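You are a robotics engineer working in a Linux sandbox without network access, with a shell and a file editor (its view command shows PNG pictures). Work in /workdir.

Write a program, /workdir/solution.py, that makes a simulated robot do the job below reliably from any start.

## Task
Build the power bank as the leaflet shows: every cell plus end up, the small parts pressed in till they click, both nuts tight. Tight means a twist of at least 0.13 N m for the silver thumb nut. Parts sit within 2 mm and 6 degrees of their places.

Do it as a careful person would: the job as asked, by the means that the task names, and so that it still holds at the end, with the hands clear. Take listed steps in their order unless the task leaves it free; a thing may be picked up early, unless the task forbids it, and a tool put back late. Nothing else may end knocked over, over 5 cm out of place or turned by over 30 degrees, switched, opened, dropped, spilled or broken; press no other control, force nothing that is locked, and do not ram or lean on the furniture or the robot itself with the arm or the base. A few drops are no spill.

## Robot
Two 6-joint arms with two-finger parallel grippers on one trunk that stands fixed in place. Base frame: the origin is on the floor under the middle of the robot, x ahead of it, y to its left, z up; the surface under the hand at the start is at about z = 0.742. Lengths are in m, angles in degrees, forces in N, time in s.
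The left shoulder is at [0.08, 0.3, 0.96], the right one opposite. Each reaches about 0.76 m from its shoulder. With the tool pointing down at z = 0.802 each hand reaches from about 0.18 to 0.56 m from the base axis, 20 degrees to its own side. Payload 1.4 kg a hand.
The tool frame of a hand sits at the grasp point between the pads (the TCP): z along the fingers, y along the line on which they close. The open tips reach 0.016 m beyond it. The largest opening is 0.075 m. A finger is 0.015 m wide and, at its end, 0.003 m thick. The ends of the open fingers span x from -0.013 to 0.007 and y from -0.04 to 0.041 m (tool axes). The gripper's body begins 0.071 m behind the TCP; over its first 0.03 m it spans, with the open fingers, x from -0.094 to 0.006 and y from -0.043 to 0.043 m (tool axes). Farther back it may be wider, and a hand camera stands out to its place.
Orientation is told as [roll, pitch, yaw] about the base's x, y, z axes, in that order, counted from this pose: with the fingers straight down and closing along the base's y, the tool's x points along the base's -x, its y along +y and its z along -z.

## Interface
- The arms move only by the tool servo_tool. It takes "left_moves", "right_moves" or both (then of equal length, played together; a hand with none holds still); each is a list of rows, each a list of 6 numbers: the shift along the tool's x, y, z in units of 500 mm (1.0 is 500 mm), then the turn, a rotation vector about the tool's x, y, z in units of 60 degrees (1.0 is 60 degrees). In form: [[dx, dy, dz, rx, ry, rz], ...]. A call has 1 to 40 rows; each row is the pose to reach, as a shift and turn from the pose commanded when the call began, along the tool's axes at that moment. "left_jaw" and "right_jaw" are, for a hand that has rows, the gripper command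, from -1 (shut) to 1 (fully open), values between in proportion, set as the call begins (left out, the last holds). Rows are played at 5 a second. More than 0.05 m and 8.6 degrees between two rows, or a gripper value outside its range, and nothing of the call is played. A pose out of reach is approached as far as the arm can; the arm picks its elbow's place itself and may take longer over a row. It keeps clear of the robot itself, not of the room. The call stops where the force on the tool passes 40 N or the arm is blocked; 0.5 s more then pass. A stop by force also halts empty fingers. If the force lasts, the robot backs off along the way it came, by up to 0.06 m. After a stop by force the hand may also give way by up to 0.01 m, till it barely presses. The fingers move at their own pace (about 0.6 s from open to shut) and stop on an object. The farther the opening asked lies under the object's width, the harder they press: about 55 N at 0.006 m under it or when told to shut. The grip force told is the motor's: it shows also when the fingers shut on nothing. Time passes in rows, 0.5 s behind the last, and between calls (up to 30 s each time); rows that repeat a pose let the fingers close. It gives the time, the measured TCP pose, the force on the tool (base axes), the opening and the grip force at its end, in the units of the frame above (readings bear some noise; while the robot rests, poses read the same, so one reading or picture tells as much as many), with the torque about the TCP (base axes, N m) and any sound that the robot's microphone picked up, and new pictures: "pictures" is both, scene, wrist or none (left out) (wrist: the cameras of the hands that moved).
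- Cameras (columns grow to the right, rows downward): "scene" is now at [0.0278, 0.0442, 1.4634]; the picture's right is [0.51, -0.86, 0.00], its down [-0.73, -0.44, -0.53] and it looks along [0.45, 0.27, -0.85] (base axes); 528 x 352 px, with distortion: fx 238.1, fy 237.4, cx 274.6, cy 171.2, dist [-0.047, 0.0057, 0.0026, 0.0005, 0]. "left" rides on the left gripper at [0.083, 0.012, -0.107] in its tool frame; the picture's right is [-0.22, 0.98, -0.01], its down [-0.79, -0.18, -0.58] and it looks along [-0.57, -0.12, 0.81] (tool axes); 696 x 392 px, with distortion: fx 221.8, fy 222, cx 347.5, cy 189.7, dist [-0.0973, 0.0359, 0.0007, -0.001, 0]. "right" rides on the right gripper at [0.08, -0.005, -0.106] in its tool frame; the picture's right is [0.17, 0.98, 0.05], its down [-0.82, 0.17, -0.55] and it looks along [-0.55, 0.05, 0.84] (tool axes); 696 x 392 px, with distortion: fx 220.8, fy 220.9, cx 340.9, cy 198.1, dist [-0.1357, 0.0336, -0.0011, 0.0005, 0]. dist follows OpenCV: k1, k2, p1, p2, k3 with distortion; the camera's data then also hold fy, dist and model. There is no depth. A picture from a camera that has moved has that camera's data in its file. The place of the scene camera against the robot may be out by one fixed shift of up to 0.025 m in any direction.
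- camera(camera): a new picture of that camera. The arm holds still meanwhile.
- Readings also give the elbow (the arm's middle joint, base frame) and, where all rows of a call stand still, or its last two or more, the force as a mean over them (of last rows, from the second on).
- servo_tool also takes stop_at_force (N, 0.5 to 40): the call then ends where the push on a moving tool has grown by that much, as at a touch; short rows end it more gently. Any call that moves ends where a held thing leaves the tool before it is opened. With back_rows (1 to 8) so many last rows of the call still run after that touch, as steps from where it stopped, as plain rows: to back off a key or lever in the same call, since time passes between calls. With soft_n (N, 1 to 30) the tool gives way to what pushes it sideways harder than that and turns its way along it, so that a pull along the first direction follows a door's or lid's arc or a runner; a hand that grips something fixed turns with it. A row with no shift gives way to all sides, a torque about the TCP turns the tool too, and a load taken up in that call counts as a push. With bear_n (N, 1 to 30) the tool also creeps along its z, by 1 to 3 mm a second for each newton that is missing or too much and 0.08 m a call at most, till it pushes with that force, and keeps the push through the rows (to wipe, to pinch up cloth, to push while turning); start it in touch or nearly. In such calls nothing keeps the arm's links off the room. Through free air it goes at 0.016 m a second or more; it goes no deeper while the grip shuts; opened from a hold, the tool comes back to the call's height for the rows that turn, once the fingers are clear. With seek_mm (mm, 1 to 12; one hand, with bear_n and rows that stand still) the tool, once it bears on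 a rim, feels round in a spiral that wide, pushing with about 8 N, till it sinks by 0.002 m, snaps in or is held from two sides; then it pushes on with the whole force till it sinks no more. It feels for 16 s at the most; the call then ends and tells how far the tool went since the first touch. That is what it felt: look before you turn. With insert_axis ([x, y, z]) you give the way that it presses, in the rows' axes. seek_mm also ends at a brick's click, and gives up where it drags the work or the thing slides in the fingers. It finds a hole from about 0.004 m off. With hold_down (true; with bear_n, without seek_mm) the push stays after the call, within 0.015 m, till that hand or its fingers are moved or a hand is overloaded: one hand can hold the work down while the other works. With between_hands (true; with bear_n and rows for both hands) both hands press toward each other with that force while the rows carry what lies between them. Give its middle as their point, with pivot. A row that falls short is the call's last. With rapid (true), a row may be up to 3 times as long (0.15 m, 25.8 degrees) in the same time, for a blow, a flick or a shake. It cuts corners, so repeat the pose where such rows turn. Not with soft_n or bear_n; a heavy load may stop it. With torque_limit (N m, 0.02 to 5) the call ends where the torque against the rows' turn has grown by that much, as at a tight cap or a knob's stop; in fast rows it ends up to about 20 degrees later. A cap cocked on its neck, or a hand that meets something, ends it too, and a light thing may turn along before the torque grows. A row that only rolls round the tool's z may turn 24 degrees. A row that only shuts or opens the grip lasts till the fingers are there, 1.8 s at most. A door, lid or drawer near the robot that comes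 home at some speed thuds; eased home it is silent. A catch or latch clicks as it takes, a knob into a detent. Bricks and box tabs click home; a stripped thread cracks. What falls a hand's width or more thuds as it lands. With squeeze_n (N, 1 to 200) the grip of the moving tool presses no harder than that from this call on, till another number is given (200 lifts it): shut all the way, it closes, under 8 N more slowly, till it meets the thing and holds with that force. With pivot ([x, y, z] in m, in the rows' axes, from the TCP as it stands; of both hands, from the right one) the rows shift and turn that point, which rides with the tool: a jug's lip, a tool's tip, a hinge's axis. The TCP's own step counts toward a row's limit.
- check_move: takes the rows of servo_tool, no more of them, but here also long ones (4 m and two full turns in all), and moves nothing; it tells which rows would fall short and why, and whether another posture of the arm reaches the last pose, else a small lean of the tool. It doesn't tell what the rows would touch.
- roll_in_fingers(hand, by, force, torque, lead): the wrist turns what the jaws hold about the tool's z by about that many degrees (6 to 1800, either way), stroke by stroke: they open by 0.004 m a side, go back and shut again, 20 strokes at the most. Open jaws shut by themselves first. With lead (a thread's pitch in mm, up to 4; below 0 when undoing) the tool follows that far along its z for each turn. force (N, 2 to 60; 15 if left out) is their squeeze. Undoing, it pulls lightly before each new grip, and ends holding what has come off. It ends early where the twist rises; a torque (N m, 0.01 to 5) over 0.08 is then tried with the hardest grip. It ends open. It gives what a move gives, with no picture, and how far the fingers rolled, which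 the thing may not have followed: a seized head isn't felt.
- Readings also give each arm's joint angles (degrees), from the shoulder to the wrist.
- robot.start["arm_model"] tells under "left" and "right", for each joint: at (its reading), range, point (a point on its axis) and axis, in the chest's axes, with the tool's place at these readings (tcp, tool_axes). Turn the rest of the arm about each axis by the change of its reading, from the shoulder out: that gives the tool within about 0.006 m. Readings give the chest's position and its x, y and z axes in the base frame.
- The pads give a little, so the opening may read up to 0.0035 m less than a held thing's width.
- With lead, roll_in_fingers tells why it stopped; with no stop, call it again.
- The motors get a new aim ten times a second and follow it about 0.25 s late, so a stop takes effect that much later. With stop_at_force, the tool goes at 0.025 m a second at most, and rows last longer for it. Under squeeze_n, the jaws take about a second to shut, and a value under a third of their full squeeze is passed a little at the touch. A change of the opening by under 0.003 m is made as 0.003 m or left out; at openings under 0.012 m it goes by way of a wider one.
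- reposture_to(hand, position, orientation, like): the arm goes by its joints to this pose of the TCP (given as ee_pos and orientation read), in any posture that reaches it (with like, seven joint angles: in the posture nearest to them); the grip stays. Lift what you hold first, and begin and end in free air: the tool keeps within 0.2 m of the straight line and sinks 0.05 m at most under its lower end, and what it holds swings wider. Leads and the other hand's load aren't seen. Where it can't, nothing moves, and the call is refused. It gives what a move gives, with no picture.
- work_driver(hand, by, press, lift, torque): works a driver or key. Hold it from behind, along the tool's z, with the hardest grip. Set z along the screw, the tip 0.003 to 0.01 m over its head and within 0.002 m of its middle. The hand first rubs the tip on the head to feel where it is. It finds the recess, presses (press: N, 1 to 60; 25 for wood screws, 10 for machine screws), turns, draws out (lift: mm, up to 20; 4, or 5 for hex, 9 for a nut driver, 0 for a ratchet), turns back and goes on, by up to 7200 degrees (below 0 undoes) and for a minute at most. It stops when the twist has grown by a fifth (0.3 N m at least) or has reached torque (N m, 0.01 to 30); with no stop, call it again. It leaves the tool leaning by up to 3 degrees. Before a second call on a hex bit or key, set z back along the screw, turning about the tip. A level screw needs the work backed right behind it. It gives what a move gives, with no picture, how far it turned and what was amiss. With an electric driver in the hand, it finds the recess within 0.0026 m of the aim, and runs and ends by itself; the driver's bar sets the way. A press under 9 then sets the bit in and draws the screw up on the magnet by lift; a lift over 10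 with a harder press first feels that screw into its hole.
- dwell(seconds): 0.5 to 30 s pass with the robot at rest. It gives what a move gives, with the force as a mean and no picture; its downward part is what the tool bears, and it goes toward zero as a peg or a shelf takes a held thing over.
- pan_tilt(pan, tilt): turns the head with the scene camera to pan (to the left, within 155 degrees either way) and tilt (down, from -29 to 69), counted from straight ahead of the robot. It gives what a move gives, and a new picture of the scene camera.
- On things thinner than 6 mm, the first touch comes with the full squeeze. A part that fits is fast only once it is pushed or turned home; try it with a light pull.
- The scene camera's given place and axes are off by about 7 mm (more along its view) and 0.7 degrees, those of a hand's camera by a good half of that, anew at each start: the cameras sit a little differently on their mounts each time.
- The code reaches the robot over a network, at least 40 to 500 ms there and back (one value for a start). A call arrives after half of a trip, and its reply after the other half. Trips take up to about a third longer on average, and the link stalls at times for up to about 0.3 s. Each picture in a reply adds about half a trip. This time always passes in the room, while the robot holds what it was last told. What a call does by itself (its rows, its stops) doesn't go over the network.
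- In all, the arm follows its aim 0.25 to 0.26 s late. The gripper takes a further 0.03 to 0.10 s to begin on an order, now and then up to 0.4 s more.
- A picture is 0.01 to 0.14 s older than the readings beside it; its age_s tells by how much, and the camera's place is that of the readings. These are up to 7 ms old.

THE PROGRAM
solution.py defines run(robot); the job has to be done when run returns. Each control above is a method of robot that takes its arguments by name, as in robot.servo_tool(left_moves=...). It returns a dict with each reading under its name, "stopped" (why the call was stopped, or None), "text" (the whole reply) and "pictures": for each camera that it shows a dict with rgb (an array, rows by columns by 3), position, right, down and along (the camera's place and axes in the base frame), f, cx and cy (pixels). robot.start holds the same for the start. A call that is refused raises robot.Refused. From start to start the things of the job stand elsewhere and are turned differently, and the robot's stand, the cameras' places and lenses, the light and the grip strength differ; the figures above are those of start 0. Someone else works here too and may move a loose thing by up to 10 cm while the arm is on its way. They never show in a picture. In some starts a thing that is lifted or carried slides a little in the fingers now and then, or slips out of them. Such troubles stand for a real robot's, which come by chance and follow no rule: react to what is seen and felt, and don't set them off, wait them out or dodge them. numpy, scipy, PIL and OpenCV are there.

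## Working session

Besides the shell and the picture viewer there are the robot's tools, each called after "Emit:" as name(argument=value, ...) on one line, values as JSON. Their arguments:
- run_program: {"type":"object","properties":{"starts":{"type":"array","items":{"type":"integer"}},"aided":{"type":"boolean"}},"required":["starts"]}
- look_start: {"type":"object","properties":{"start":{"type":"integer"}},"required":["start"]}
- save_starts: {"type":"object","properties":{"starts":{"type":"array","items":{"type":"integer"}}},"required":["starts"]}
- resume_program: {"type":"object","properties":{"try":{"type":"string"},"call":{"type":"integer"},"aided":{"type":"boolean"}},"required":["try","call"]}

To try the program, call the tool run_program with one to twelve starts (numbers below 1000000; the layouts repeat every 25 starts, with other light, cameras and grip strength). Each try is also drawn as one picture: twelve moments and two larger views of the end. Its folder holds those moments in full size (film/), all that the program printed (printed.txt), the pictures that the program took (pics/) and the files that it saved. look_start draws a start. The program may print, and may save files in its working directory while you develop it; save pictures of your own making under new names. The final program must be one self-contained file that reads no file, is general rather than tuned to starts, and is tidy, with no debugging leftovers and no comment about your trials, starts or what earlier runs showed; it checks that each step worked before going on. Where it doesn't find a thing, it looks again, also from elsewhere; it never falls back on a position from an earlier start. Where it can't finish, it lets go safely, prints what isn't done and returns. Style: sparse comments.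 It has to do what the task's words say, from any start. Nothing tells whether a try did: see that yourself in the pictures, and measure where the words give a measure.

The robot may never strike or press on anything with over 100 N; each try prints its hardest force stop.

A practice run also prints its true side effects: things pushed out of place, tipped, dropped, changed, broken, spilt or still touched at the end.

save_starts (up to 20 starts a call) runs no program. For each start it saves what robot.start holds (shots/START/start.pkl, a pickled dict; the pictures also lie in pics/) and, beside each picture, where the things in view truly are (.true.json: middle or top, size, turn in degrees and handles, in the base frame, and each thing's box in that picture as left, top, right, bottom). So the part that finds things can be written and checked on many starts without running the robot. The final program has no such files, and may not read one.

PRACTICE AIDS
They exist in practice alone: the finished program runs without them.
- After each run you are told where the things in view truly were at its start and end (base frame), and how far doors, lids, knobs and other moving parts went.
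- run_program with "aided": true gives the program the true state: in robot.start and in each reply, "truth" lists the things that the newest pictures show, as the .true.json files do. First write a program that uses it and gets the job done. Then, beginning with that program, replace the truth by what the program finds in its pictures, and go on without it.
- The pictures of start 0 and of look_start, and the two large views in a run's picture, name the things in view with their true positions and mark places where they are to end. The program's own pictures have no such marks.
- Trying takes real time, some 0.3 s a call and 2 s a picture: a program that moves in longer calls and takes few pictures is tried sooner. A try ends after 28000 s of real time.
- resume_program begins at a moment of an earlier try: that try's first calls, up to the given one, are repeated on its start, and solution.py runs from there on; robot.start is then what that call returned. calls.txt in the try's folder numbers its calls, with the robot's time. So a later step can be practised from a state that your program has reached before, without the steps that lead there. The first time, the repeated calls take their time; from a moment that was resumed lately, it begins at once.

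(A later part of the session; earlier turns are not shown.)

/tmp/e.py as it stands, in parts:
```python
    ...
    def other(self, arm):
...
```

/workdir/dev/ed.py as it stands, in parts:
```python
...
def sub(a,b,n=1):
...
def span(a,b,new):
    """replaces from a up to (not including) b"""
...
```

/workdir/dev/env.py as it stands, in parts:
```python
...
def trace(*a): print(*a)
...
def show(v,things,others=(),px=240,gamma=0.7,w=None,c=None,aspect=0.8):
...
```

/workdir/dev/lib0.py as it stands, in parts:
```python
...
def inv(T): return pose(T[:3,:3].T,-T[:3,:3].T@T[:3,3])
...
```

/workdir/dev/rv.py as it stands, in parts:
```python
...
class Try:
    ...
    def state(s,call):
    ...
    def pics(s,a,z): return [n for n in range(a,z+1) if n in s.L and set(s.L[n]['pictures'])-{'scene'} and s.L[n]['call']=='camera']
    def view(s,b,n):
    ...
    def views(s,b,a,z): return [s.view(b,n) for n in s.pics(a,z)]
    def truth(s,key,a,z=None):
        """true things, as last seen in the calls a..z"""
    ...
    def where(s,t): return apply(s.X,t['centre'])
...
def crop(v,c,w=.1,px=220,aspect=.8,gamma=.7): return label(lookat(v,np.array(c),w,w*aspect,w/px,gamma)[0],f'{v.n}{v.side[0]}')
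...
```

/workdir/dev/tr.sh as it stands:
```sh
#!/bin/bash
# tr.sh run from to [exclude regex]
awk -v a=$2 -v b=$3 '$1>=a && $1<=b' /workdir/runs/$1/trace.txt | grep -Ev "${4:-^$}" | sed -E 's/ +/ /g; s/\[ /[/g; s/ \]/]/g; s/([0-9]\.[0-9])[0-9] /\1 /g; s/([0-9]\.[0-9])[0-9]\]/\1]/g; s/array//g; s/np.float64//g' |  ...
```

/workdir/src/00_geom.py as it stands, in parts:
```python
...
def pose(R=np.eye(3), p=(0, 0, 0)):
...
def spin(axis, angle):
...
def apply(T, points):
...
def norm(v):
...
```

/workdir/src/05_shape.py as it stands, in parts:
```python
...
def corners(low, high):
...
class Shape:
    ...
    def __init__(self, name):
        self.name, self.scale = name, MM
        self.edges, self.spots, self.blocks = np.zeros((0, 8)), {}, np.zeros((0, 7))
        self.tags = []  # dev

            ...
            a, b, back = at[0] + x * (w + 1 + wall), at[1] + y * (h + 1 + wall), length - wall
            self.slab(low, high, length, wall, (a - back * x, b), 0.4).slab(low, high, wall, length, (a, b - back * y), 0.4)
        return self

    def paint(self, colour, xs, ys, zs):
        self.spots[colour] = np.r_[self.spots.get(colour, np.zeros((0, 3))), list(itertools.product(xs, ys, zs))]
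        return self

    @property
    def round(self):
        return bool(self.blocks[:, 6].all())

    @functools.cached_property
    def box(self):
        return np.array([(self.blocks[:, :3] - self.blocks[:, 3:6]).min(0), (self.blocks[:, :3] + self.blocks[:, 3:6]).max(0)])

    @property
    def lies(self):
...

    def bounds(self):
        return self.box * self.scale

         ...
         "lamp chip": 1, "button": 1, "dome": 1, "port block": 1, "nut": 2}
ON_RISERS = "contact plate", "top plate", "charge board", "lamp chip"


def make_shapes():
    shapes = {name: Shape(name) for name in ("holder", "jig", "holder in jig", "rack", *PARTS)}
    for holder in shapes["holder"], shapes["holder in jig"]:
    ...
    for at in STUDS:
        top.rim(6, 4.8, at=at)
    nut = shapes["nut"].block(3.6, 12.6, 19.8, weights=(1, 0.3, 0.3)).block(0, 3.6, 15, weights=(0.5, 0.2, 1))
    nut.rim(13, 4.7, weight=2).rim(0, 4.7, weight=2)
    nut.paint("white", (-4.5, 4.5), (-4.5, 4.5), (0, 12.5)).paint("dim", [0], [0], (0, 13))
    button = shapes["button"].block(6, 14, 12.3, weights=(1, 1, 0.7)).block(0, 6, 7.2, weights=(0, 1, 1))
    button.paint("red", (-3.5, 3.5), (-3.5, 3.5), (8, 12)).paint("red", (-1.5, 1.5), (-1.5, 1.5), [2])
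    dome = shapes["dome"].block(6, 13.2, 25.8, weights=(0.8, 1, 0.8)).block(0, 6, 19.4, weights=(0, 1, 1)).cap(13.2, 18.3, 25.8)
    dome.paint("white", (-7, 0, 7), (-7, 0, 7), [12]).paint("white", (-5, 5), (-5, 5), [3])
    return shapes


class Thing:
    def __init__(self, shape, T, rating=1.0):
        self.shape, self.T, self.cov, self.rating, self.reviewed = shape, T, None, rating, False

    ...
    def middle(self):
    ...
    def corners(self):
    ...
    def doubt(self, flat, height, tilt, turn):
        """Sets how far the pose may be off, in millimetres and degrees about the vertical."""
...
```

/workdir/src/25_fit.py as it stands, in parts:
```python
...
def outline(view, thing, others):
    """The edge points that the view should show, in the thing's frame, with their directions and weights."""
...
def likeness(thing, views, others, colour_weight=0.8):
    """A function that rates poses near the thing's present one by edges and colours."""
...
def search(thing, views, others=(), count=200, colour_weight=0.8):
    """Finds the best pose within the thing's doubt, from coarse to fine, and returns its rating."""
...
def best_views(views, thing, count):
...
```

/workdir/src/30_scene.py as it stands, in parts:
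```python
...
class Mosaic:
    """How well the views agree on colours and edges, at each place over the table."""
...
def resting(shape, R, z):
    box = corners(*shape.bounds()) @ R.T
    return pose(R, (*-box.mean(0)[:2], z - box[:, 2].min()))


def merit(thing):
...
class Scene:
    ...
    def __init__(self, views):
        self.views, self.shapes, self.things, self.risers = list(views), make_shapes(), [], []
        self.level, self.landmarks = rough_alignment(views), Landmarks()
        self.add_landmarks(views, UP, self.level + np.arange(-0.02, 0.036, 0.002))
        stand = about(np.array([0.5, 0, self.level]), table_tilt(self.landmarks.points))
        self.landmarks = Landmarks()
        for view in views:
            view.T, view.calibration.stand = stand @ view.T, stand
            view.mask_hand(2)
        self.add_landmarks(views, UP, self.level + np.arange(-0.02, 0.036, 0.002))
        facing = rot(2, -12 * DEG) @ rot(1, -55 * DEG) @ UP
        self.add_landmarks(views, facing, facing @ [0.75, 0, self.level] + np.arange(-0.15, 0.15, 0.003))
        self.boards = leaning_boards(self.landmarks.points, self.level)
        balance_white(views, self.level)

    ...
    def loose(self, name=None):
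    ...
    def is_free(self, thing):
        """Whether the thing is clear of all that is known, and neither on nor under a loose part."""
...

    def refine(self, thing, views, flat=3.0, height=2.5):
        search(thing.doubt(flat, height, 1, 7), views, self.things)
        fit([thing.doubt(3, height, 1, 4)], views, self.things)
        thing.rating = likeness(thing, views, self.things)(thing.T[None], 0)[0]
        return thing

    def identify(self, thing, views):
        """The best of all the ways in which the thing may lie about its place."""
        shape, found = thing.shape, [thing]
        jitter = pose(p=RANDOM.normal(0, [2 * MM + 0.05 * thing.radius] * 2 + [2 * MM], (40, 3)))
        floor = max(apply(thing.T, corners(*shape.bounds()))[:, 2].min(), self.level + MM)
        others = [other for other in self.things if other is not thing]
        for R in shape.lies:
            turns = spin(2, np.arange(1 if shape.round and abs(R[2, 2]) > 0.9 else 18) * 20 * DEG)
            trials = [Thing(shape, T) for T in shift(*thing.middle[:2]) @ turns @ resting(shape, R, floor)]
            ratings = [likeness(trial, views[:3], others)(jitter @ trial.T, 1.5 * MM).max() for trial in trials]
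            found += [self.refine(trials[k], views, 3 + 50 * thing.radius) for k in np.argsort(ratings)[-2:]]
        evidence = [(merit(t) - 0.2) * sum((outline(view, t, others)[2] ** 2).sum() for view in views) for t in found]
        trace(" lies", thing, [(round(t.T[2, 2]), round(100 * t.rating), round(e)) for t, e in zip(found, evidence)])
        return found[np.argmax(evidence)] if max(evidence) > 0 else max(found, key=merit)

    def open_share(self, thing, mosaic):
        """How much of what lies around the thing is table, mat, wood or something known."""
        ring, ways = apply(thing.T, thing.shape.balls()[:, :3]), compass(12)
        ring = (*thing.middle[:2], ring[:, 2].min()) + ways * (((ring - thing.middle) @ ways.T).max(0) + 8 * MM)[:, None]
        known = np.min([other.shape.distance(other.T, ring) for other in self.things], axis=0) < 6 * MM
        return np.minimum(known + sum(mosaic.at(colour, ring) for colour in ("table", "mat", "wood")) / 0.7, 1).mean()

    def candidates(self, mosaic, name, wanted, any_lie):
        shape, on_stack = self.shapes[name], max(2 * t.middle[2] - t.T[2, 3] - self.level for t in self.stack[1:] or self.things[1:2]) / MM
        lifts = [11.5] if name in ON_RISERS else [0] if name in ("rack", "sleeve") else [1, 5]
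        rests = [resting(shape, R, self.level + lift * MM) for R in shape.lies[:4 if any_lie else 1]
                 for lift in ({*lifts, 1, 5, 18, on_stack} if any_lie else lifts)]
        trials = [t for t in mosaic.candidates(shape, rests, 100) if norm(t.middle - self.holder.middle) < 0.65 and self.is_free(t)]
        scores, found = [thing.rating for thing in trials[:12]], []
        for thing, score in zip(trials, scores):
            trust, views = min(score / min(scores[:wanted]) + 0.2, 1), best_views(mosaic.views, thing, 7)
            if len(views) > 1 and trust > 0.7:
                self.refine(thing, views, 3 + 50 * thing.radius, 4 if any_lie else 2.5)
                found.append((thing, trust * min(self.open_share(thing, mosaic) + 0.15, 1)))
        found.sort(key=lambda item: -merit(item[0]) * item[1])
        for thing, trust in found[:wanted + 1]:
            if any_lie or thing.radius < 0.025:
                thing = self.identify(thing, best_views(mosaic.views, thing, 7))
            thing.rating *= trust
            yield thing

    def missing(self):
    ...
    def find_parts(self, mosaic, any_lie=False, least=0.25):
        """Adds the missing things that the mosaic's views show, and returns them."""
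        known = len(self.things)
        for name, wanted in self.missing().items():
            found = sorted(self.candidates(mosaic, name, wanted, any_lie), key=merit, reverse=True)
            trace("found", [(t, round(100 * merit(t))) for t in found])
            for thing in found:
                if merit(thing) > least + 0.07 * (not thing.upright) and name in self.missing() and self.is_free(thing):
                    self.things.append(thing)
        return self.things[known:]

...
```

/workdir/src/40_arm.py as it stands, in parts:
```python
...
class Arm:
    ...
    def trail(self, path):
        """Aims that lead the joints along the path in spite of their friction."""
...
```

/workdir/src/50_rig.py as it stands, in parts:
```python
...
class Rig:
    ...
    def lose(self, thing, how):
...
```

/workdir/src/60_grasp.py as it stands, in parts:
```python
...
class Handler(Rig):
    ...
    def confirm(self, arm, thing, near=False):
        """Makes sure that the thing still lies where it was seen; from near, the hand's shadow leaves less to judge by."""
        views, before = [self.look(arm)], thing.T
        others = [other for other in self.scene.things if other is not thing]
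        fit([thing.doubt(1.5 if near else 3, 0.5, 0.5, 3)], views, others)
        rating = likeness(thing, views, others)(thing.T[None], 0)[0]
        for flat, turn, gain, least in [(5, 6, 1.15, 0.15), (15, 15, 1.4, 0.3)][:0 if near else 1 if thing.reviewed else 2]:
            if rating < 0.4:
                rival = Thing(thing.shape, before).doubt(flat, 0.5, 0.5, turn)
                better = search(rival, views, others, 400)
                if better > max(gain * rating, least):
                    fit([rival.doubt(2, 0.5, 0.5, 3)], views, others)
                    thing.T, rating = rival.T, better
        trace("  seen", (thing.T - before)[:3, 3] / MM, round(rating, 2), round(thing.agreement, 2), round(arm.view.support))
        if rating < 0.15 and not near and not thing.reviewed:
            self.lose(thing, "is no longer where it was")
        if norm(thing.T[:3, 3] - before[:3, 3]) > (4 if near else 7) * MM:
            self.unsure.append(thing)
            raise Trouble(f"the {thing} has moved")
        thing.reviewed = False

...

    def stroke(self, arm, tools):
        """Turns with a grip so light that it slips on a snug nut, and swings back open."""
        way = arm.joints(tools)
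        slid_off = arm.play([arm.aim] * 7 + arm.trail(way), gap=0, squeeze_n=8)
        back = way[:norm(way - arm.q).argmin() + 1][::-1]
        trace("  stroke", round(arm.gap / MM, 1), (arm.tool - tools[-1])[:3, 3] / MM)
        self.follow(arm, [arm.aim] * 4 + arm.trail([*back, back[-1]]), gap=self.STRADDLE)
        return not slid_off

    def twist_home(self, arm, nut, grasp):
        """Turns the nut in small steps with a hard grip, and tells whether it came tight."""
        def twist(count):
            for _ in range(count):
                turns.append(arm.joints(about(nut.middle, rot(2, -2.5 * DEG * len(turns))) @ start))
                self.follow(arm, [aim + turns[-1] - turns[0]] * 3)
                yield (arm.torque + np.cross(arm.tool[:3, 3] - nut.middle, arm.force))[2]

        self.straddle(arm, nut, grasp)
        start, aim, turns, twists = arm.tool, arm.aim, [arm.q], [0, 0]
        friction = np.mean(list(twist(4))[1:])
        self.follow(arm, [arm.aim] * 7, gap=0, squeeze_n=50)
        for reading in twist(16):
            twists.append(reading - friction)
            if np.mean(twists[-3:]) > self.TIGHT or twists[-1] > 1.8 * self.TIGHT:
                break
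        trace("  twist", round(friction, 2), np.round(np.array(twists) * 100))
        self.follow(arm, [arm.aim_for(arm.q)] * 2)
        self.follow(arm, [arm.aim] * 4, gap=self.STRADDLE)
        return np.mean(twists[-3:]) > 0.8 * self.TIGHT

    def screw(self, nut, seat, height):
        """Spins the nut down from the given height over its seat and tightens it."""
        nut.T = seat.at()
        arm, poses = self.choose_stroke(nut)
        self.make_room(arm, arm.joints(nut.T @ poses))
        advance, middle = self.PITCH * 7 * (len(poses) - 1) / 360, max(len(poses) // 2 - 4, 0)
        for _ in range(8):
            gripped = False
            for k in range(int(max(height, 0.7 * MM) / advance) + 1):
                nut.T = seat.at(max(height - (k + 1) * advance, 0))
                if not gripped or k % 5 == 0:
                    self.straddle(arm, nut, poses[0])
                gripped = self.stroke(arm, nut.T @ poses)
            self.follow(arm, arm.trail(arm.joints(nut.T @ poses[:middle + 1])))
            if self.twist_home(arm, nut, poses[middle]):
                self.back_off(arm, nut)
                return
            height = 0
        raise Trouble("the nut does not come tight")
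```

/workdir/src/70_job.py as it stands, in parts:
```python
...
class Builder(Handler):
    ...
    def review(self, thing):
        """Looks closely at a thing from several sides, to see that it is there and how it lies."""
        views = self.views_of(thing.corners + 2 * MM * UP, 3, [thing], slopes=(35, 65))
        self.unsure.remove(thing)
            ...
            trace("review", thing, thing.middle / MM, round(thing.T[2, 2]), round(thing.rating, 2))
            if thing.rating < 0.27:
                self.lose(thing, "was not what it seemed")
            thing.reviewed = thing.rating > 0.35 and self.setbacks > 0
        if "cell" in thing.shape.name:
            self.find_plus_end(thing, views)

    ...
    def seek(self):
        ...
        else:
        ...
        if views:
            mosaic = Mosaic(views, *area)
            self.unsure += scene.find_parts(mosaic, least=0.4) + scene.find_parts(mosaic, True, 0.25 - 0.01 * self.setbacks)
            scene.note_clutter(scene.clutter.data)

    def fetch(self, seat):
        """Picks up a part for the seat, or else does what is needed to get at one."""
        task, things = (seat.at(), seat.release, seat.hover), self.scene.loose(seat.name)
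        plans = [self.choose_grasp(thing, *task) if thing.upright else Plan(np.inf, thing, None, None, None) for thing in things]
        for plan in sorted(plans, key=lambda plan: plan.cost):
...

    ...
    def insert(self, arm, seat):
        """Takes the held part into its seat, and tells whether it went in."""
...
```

```bash
cd /workdir; dev/r <<'E'
for r,a,z in ('047.110',1125,1620),('047.110',925,1070),('047.102',900,1050):
    t=Try(r);b=t.state(a+60);o=[];last=None
    for n in t.pics(a,z+30):
        for x in t.truth('nut',n):
            if norm(t.where(x)-b.seat.at()[:3,3])<.02:
                k=(round(x.get('turn',x.get('yaw',0))),round(x['centre'][2]/MM,1),x['tilt'])
                if k!=last: o.append(f"{n}:{k}");last=k
    print(r,' '.join(o))
print(x)
E
cat runs/047_start110/printed.txt | tail -3; ls runs/047_start110
```

```text
047.110 1128:(-28, 851.0, 0) 1158:(-18, 849.0, 0) 1180:(8, 848.0, 0) 1210:(17, 846.0, 0) 1219:(-126, 846.0, 0) 1248:(-162, 846.0, 0) 1265:(-66, 845.0, 0) 1294:(-105, 845.0, 0) 1315:(-106, 845.0, 0) 1342:(-144, 845.0, 0) 1372:(-143, 845.0, 0) 1411:(179, 845.0, 0) 1422:(180, 845.0, 0) 1462:(157, 845.0, 0) 1512:(119, 845.0, 0) 1535:(120, 845.0, 0) 1562:(82, 845.0, 0) 1585:(85, 845.0, 0)
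047.110 927:(62, 851.0, 0) 950:(28, 848.0, 0) 964:(-17, 846.0, 0) 973:(118, 846.0, 0) 1000:(76, 845.0, 0) 1013:(58, 845.0, 0) 1042:(28, 845.0, 0) 1053:(27, 845.0, 0) 1068:(22, 845.0, 0) 1094:(23, 845.0, 0) 1097:(22, 846.0, 2) 1099:(23, 845.0, 0)
047.102 906:(91, 852.0, 2) 908:(91, 854.0, 2) 912:(92, 854.0, 2) 914:(98, 846.0, 0) 941:(4, 844.0, 0) 953:(-99, 842.0, 0) 966:(115, 842.0, 0) 980:(110, 842.0, 0) 1007:(70, 842.0, 0) 1031:(66, 842.0, 0) 1051:(65, 842.0, 0)
{'name': 'silver thumb nut', 'centre': [0.502, 0.093, 0.842], 'size': [0.021, 0.021, 0.014], 'yaw': 71.0, 'tilt': 0, 'foot_top_z': [0.835, 0.849]}
CAP 16
calls.txt
film
film.png
log.jsonl
pics
printed.txt
solution.py
st
trace.txt
```

```bash
cd /workdir; python - <<'E'
import sys;sys.path.insert(0,'dev')
from ed import *
sub("def stroke(self, arm, tools):","def stroke(self, arm, tools, squeeze):")
sub("arm.trail(way), gap=0, squeeze_n=8)","arm.trail(way), gap=0, squeeze_n=squeeze)")
sub("""        for _ in range(8):
            gripped = False""","""        for squeeze in 8, *[15] * 10:
            gripped = False""")
sub("self.stroke(arm, nut.T @ poses)","self.stroke(arm, nut.T @ poses, squeeze)")
sub("> 0.8 * self.TIGHT","> 0.9 * self.TIGHT")
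E
W=210 dev/tr.sh 047_start122 885 1090 "miss|ADV|trim" | head -24; python dev/tt.py 047_start122 nut 890 1160 3 | cut -c1-600
dev/r <<'E'
ims=[]
for r,a,z in ('047.122',909,916),('047.122',1058,1066),('047.103',890,912):
    t=Try(r);b=t.state(a);V=t.views(b,a,z);x=[x for x in t.truth('nut',a,z) if x['centre'][2]<.8][-1];print(r,x)
    ims+=[crop(v,t.where(x),.07,170) for v in V[-7:]]
out(ims,1200)
E
```

```text
887 twist 0.0 [0. 0. 17. 41.]
890 plan nut [437. -116.8 736.4] None inf None
890 shunt nut right 4.8 [224.6 75.3 738.9] -0.17
892 seen [-3.7 4.9 0.9] 0.4 0.2 148
896 seen [-1.9 0.4 0.2] 0.2 0.5 48
898 gap 20.0 21.2
899 gauge [-0.2 0.8 -0.6 0.2 -0.6 0.3] [34] 0.7 None
903 gauge [1.4 0.8 7.3 7.5 -8.2 -0.1] [15, 31] 0.0 None
905 gauge [0.1 0.8 -0.5 0.5 -0.3 0.1] [36, 28] 0.1 None
915 lies nut [(0, 15, -19), (1, 13, -17), (-1, 12, -25), (0, 11, -28), (0, 22, 0)]
915 review nut [218.6 81.1 736.7] 0 0.22
915 TROUBLE the nut was not what it seemed
926 lies nut [(1, 7, -43), (1, 7, -43), (-1, 8, -48), (0, 5, -54), (0, 7, -46)]
926 lies nut [(1, 8, -30), (1, 11, -22), (-1, 12, -27), (0, 11, -28), (0, 9, -31)]
926 found [(nut, 8), (nut, 7)]
926 lies nut [(0, 23, 2), (1, 5, -38), (-1, 8, -36), (0, 21, -4), (0, 37, 33)]
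926 lies nut [(0, 14, -16), (1, 6, -30), (-1, 6, -37), (0, 24, 3), (0, 15, -15)]
926 found [(nut, 28), (nut, 22)]
971 lies nut [(1, 24, 24), (1, 22, 12), (-1, 23, 2), (0, 15, -43), (0, 17, -29)]
971 lies nut [(1, 18, -10), (1, 20, 2), (-1, 19, -20), (0, 19, -17), (0, 20, -10)]
971 found [(nut, 21), (nut, 14)]
971 lies nut [(0, 22, 0), (1, 13, -44), (-1, 11, -68), (0, 18, -24), (0, 23, 7)]
971 lies nut [(0, 26, 20), (1, 9, -63), (-1, 10, -70), (0, 31, 51), (0, 30, 43)]
971 found [(nut, 24), (nut, 21)]
900 [234 74 833 z817 T103 y-118] 901 [226 80 753 z737 T101 y-122] 904 [226 82 748 z733 T101 y-122] 906 [225 79 747 z733 T90 y-133] 
047.122 {'name': 'silver thumb nut', 'centre': [0.225, 0.079, 0.747], 'size': [0.021, 0.021, 0.014], 'yaw': -133.0, 'tilt': 90, 'foot_top_z': [0.733, 0.761]}
047.122 {'name': 'silver thumb nut', 'centre': [0.225, 0.079, 0.747], 'size': [0.021, 0.021, 0.014], 'yaw': -133.0, 'tilt': 90, 'foot_top_z': [0.733, 0.761]}
047.103 {'name': 'silver thumb nut', 'centre': [0.685, -0.015, 0.757], 'size': [0.021, 0.021, 0.014], 'yaw': -62.0, 'tilt': 57, 'foot_top_z': [0.742, 0.772]}
```

View /workdir/v/a.png

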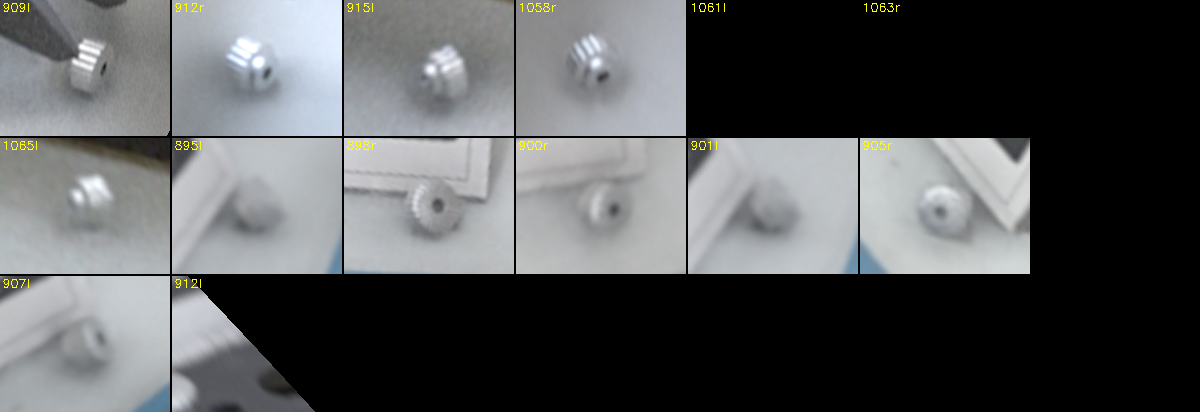

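```bash
cd /workdir; sed -n 55,69p dev/env.py | cut -c1-220; grep -n -A14 "^COLOURS" src/10_view.py; grep -n -A22 "def shows" src/10_view.py; dev/r <<'E'
ims=[]
for r,a,z,N in ('047.122',909,916,(909,912,915,1058)),('047.103',890,912,(898,900,905)):
    t=Try(r);b=t.state(a);V=[t.view(b,n) for n in N];x=[x for x in t.truth('nut',a,z) if x['centre'][2]<.8][-1];sh=b.scene.shapes['nut'];O=[o for o in b.scene.things if o.shape is not sh]
    c=t.where(x);res=[]
    for v in V:
        F=[]
        for yaw in range(0,360,20):
            T=spin(2,yaw*DEG)@spin(0,x['tilt']*DEG);T[:3,3]=c-T[:3,2]*6.5*sh.scale;th=Thing(sh,T).doubt(3,3,1,8);F.append((search(th,[v],O,300),yaw,th))
        f=max(F,key=lambda f:f[0]);print(v.n,round(v.support),round(f[0],2),f[1],((f[2].middle-c)/MM).round(1))
        ims+=[crop(v,f[2].middle,.04,200,1),show(v,[f[2]],O,200,w=.04,aspect=1)]
out(ims,1610)
E
```

```text
def lookat(v,c,w,h,res,gamma=0.7,im=None):
    """re-projects a view onto an upright virtual camera looking at c; returns picture and projector"""
    z=unit(np.array(c)-v.eye);x=unit(np.cross(z,UP));y=np.cross(z,x);d=norm(c-v.eye)
    gx,gy=np.meshgrid(np.arange(-w/2,w/2,res),np.arange(-h/2,h/2,res));uv=v.project(c+gx[...,None]*x+gy[...,None]*y)
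    a=sample(v.rgb,uv,cv2.INTER_CUBIC).astype('f')*(150/np.median(v.rgb[v.free>0][::20],0));a[((uv<0)|(uv>v.lens.size)).any(-1)]=0
    def pr(P):
        Q=np.asarray(P)-v.eye;return (np.stack([Q@x,Q@y],-1)*d/(Q@z)[...,None]+[w/2,h/2])/res
    return (255*np.clip(a/255,0,1)**gamma).astype(np.uint8)[...,::-1].copy(),pr
NAMES={'black top plate':'top plate','blue charge board':'charge board','green round cell':'green cell','pink round cell':'pink cell','silver thumb nut':'nut','square lamp chip':'lamp chip','teal case sleeve':'sleeve','w
def show(v,things,others=(),px=240,gamma=0.7,w=None,c=None,aspect=0.8):
    t=things[0];w=w or 2.3*t.radius;im,pr=lookat(v,t.middle if c is None else c,w,w*aspect,w/px,gamma)
    for t,col in zip(things,[(0,0,255),(0,255,0),(255,0,255)]*9):
        for u in pr(apply(t.T,outline(v,t,{*others,*things})[0])):
            if 0<=u[0]<im.shape[1]-1 and 0<=u[1]<im.shape[0]-1: im[int(u[1]):int(u[1])+2,int(u[0]):int(u[0])+2]=col
    return im
54:COLOURS = {"pink": (-25, 28, 0.22, 0.85, 0.3, 2), "green": (145, 197, 0.2, 0.8, 0.25, 2),
55-           "teal": (195, 235, 0.3, 2, 0.05, 0.7), "mat": (200, 250, 0.3, 2, 0.5, 2), "blue": (205, 265, 0.3, 2, 0.15, 1),
56-           "yellow": (68, 100, 0.5, 4, 0.5, 3), "red": (10, 50, 0.62, 4, 0.25, 3), "wood": (40, 78, 0.25, 0.9, 0.35, 1.4),
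57-           "black": (-90, 270, 0, 0.35, 0, 0.6), "dim": (-90, 270, 0, 0.35, 0, 1), "white": (-90, 270, 0, 0.25, 0.45, 9),
58-           "table": (-90, 270, 0, 0.18, 0.55, 1.6)}
59-
60-
61-class View:
62-    def __init__(self, picture, calibration=None, q=None, gap=0.0):
63-        self.rgb = np.ascontiguousarray(picture["rgb"], np.uint8)
64-        self.lens, self.calibration, self.q, self.gap = Lens(picture), calibration, q, gap
65-        self.T = calibration.camera(q)[0] if calibration else camera_pose(picture)
66-        self.hands = np.zeros((0, len(FACES), 4))
67-        self.mask_hand(9)
68-
125:    def shows(self, colour, uv):
126-        return sample(self.colours, uv, cv2.INTER_NEAREST) >> list(COLOURS).index(colour) & 1
127-
128-    def edge_field(self, blur):
129-        """Nearness to edges, as vectors of twice their angle."""
130-        return self.blurred_edges(2 ** int(np.clip(np.round(np.log2(blur + 0.1)), 0, 3)))
131-
132-    @functools.lru_cache(20)
133-    def blurred_edges(self, blur):
134-        if blur > 1:
135-            return cv2.GaussianBlur(self.blurred_edges(1), (0, 0), (blur ** 2 - 1) ** 0.5) * blur ** 0.85
136-        dx, dy = (cv2.Scharr(self.tone, cv2.CV_32F, a, 1 - a, scale=1 / 32) for a in (1, 0))
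137-        field = np.dstack([cv2.transform(a, np.ones((1, 3))) for a in (dx * dx - dy * dy, 2 * dx * dy)])
138-        power, angle = cv2.cartToPolar(field[..., 0], field[..., 1])
139-        contrast = np.sqrt(power) / (cv2.transform(self.tone, np.ones((1, 3)) / 3) + 0.25)
140-        ridge = cv2.Canny(*(a.astype(np.int16) for a in cv2.polarToCart(5000 * np.sqrt(power), angle / 2)), 1, 1, L2gradient=True)
141-        plain = np.clip((contrast - 0.01 - 1.5 * np.median(contrast[::4, ::4])) / 0.06, 0, 1)
142-        field *= ((ridge > 0) * (self.free > 1) * plain / (power + 1e-9))[..., None]
143-        return cv2.GaussianBlur(field, (0, 0), 1) * 2.5
144-
145-
146-def balance_white(views, level):
147-    grid = np.array(list(itertools.product(np.arange(0.3, 0.65, 0.01), np.arange(-0.4, 0.55, 0.01), [level])))
909 252 0.29 20 [ 0.9 -3.5  5.1]
912 42 0.21 240 [-1.6  2.1 -0.9]
915 25 0.25 180 [-4.3  6.1 -1.6]
1058 504 0.19 240 [-3.9  2.7 -3.3]
898 240 0.4 300 [ 1.1  0.3 -0.1]
900 201 0.33 140 [-1.4 -2.9 -1.5]
905 80 0.56 80 [7.5 6.4 1.6]
```

View /workdir/v/a.png

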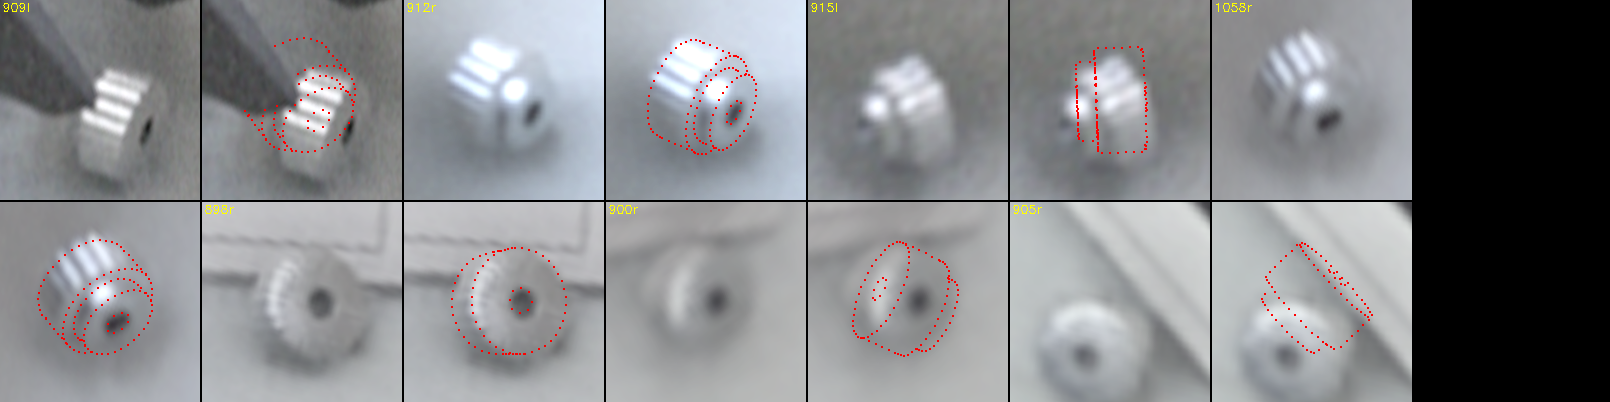

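```bash
cd /workdir; python - <<'E'
import sys;sys.path.insert(0,'dev')
from ed import *
sub("""        self.name, self.scale = name, MM
""","""        self.name, self.scale, self.plainness = name, MM, 1.0
        self.lies = [np.eye(3)]
""")
span("""    @property
    def lies(self):""","    def bounds(self):","""    def reach(self, way):
        \"\"\"How far the shape reaches in the direction.\"\"\"
        flat = np.where(self.blocks[:, 6] > 0, self.blocks[:, 6] * norm(way[:2]), self.blocks[:, 3:5] @ abs(way[:2]))
        return (self.blocks[:, :3] @ way + flat + self.blocks[:, 5] * abs(way[2])).max() * self.scale

""")
sub("""ON_RISERS = "contact plate", "top plate", "charge board", "lamp chip"
""","""ON_RISERS = "contact plate", "top plate", "charge board", "lamp chip"
# The angles about its x at which a part can also come to rest.
LIES = {"pink cell": [90], "green cell": [90], "sleeve": [90], "contact plate": [180], "charge board": [180],
        "lamp chip": [180, 90], "port block": [180, 90], "nut": [180, 90, 57], "button": [180, 90, 67], "dome": [180, 90, 62]}
""")
sub("""(-5, 5), (-5, 5), [3])
    return shapes""","""(-5, 5), (-5, 5), [3])
    for name, angles in LIES.items():
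        shapes[name].lies += list(rot(0, DEG * np.array(angles)))
    for shape in port, sleeve:
        shape.lies.append(rot(1, 90 * DEG))
    nut.plainness, dome.plainness, port.plainness = 0.7, 0.85, 0.85
    return shapes""")
sub("""    box = corners(*shape.bounds()) @ R.T
    return pose(R, (*-box.mean(0)[:2], z - box[:, 2].min()))""","""    return pose(R, (*-(R @ shape.bounds().mean(0))[:2], z + shape.reach(-R[2])))""")
sub("""def refine(self, thing, views, flat=3.0, height=2.5):
        search(thing.doubt(flat, height, 1, 7), views, self.things)
        fit([thing.doubt(3, height, 1, 4)], views, self.things)
        thing.rating = likeness(thing, views, self.things)(thing.T[None], 0)[0]
""","""def refine(self, thing, views, flat=3.0, height=2.5, tilt=1.0):
        others = [other for other in self.things if other.shape is not thing.shape or norm(other.middle - thing.middle) > 15 * MM]
        search(thing.doubt(flat, height, tilt, 7), views, others, 200 if tilt < 5 else 600)
        fit([thing.doubt(3, height, min(tilt, 3), 4)], views, others)
        thing.rating = likeness(thing, views, others)(thing.T[None], 0)[0]
""")
span("""        evidence = [(merit(t) - 0.2)""","    def open_share(","""        found.sort(key=evidence, reverse=True)
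        leaning = [self.refine(Thing(shape, trial.T), views, 3, 4, 10) for trial in found[:3]]
        best = max(leaning, key=evidence)
        trace(" lies", thing, [(round(np.arccos(min(t.T[2, 2], 1)) / DEG), round(100 * t.rating), round(evidence(t))) for t in found[:4] + leaning])
        return best if evidence(best, 0.85) > evidence(found[0]) else found[0]

""")
sub("""        shape, found = thing.shape, [thing]
""","""        def evidence(trial, trust=1.0):
            surplus = trust * merit(trial) - 0.2 * shape.plainness
            return surplus * (sum((outline(view, trial, others)[2] ** 2).sum() for view in views) if surplus > 0 else 1)

        shape, found = thing.shape, [thing]
""")
sub("floor = max(thing.corners[:, 2].min(), self.level + MM)","floor = max(thing.T[2, 3] - shape.reach(-thing.T[2, :3]), self.level + MM)")
sub("""        shape, on_stack = self.shapes[name], max(2 * t.middle[2] - t.T[2, 3] - self.level for t in self.stack[1:] or self.things[1:2]) / MM
""","""        shape, tops = self.shapes[name], [round((thing.corners[:, 2].max() - self.level) / MM) for thing in self.stack]
""")
sub("({*lifts, 1, 5, 18, on_stack} if any_lie else lifts)","({*lifts, 1, 6, 18, tops[0], max(tops)} if any_lie else lifts)")
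sub("""        scores, found = [thing.rating for thing in trials[:12]], []
        for thing, score in zip(trials, scores):
""","""        trials.sort(key=lambda thing: -thing.rating * self.credit(thing))
        scores, found = [thing.rating * self.credit(thing) for thing in trials[:12]], []
        for thing, score in zip(trials, scores):
""")
sub("found.append((thing, trust * min(","found.append((thing, trust * self.credit(thing) * min(")
sub("""    def candidates(self, mosaic, name, wanted, any_lie):
""","""    def credit(self, thing):
        \"\"\"Less than one where such a thing has been looked for in vain.\"\"\"
        return 0.85 ** sum(other.shape is thing.shape and norm(other.middle - thing.middle) < 0.02 for other in self.mistaken)

    def candidates(self, mosaic, name, wanted, any_lie):
""")
sub("self.views, self.shapes, self.things, self.risers = list(views), make_shapes(), [], []","self.views, self.shapes = list(views), make_shapes()\n        self.things, self.risers, self.mistaken = [], [], []")
sub("if merit(thing) > least + 0.07 * (not thing.upright) and name in self.missing() and self.is_free(thing):",
    "plain = merit(thing) / thing.shape.plainness ** any_lie > least + 0.05 * (not thing.upright)\n                if plain and name in self.missing() and self.is_free(thing):")
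sub("""            if thing.rating < 0.27:
                self.lose(thing, "was not what it seemed")
            thing.reviewed = thing.rating > 0.35 and self.setbacks > 0
""","""            if thing.rating < (0.27 - 0.007 * self.setbacks) * thing.shape.plainness:
                self.scene.mistaken.append(thing)
                self.lose(thing, "was not what it seemed")
            thing.reviewed = thing.rating > (0.37 - 0.03 * self.setbacks) * thing.shape.plainness and self.setbacks > 0
""")
sub("if rating < 0.15 and not near and not thing.reviewed:","if rating < 0.15 * thing.shape.plainness and not near and not thing.reviewed:")
sub("""            mosaic = Mosaic(views, *area)
            self.unsure += scene.find_parts(mosaic, least=0.4) + scene.find_parts(mosaic, True, 0.25 - 0.01 * self.setbacks)
""","""            mosaic = Mosaic(views, *area)
            self.unsure += [thing for thing in scene.loose() if scene.seems_gone(thing, views)]
            self.unsure += scene.find_parts(mosaic, least=0.4) + scene.find_parts(mosaic, True, 0.25 - 0.012 * self.setbacks)
""")
sub("""    def identify(self, thing, views):
""","""    def seems_gone(self, thing, views):
        views = [view for view in best_views(views, thing, 4)
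                 if norm(view.eye - thing.middle) < 0.4 and len(outline(view, thing, self.things)[0]) > 20]
        return len(views) > 1 and self.refine(Thing(thing.shape, thing.T), views).rating < 0.22 * thing.shape.plainness

    def identify(self, thing, views):
""")
sub("""        task, things = (seat.at(), seat.release, seat.hover), self.scene.loose(seat.name)
""","""        task, things, holder = (seat.at(), seat.release, seat.hover), self.scene.loose(seat.name), self.scene.holder
        things = [t for t in things if (abs(apply(inv(holder.T), t.middle)) < holder.shape.bounds()[1] + 0.015).all()] or things
""")
E
sed -n 100,116p dev/env.py | cut -c1-260
```

```text
!! FOUND 0 of floor = max(thing.corners[:, 2].min(), self.level + MM)
    print('  tilt',X[:2,2]/DEG,'level %.1f'%((sc.level-apply(X,[*sc.holder.T[:2,3],z0])[2])/MM),'size %.1f'%(116*sc.holder.shape.scale/MM),sz,'rms',e[k].std(0),'BAD',bad,'missing',[n for n,c in {'rack':1,**PARTS}.items() if len(sc.named(n))<c])
    return X
def save(b,name):
    r=b.robot;b.calls=r.n
    for o in [b]+b.arms: o.robot=None
    pickle.dump(b,open(name+'.pkl','wb'));print('SAVED',name,'call',r.n)
    for o in [b]+b.arms: o.robot=r
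def restore(f,robot=None,cls=None):
    b=pickle.load(open(f'/workdir/runs/{f}.pkl','rb'))
    for o in [b]+b.arms: o.robot=robot
    if robot: robot.n=getattr(b,'calls',164)
    for n,s in make_shapes().items():
        o=b.scene.shapes.setdefault(n,s);sc=o.scale;o.__dict__=dict(s.__dict__,scale=sc)
    b.arms[1].partner,b.arms[0].partner=b.arms
    for a in b.arms: a.__dict__.setdefault("sure_grip",a.grip)
    if cls: b.__class__=cls
    return b
```

```bash
cd /workdir; grep -n "floor = \|corners(\*" src/*.py | cut -c1-170; cat dev/ed.py | head -8 | tail -5
```

```text
src/05_shape.py:229:        return apply(self.T, corners(*self.shape.bounds()))
src/05_shape.py:255:    hulls = [corners(*box)[[0, 2, 4, 6, 1, 3, 5, 7]] for box in PALM]
src/30_scene.py:229:        floor = max(apply(thing.T, corners(*shape.bounds()))[:, 2].min(), self.level + MM)
src/60_grasp.py:73:                      corners(*PALM[1]), [(-0.044, 0, -0.2), (0.02, 0, -0.12)]]
    c=sum(open(f).read().count(a) for f in hits)
    if c!=n and n: print('!! FOUND',c,'of',a[:70].replace('\n','|'));return
    for f in hits: s=open(f).read();open(f,'w').write(s.replace(a,b))
def span(a,b,new):
    """replaces from a up to (not including) b"""
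```

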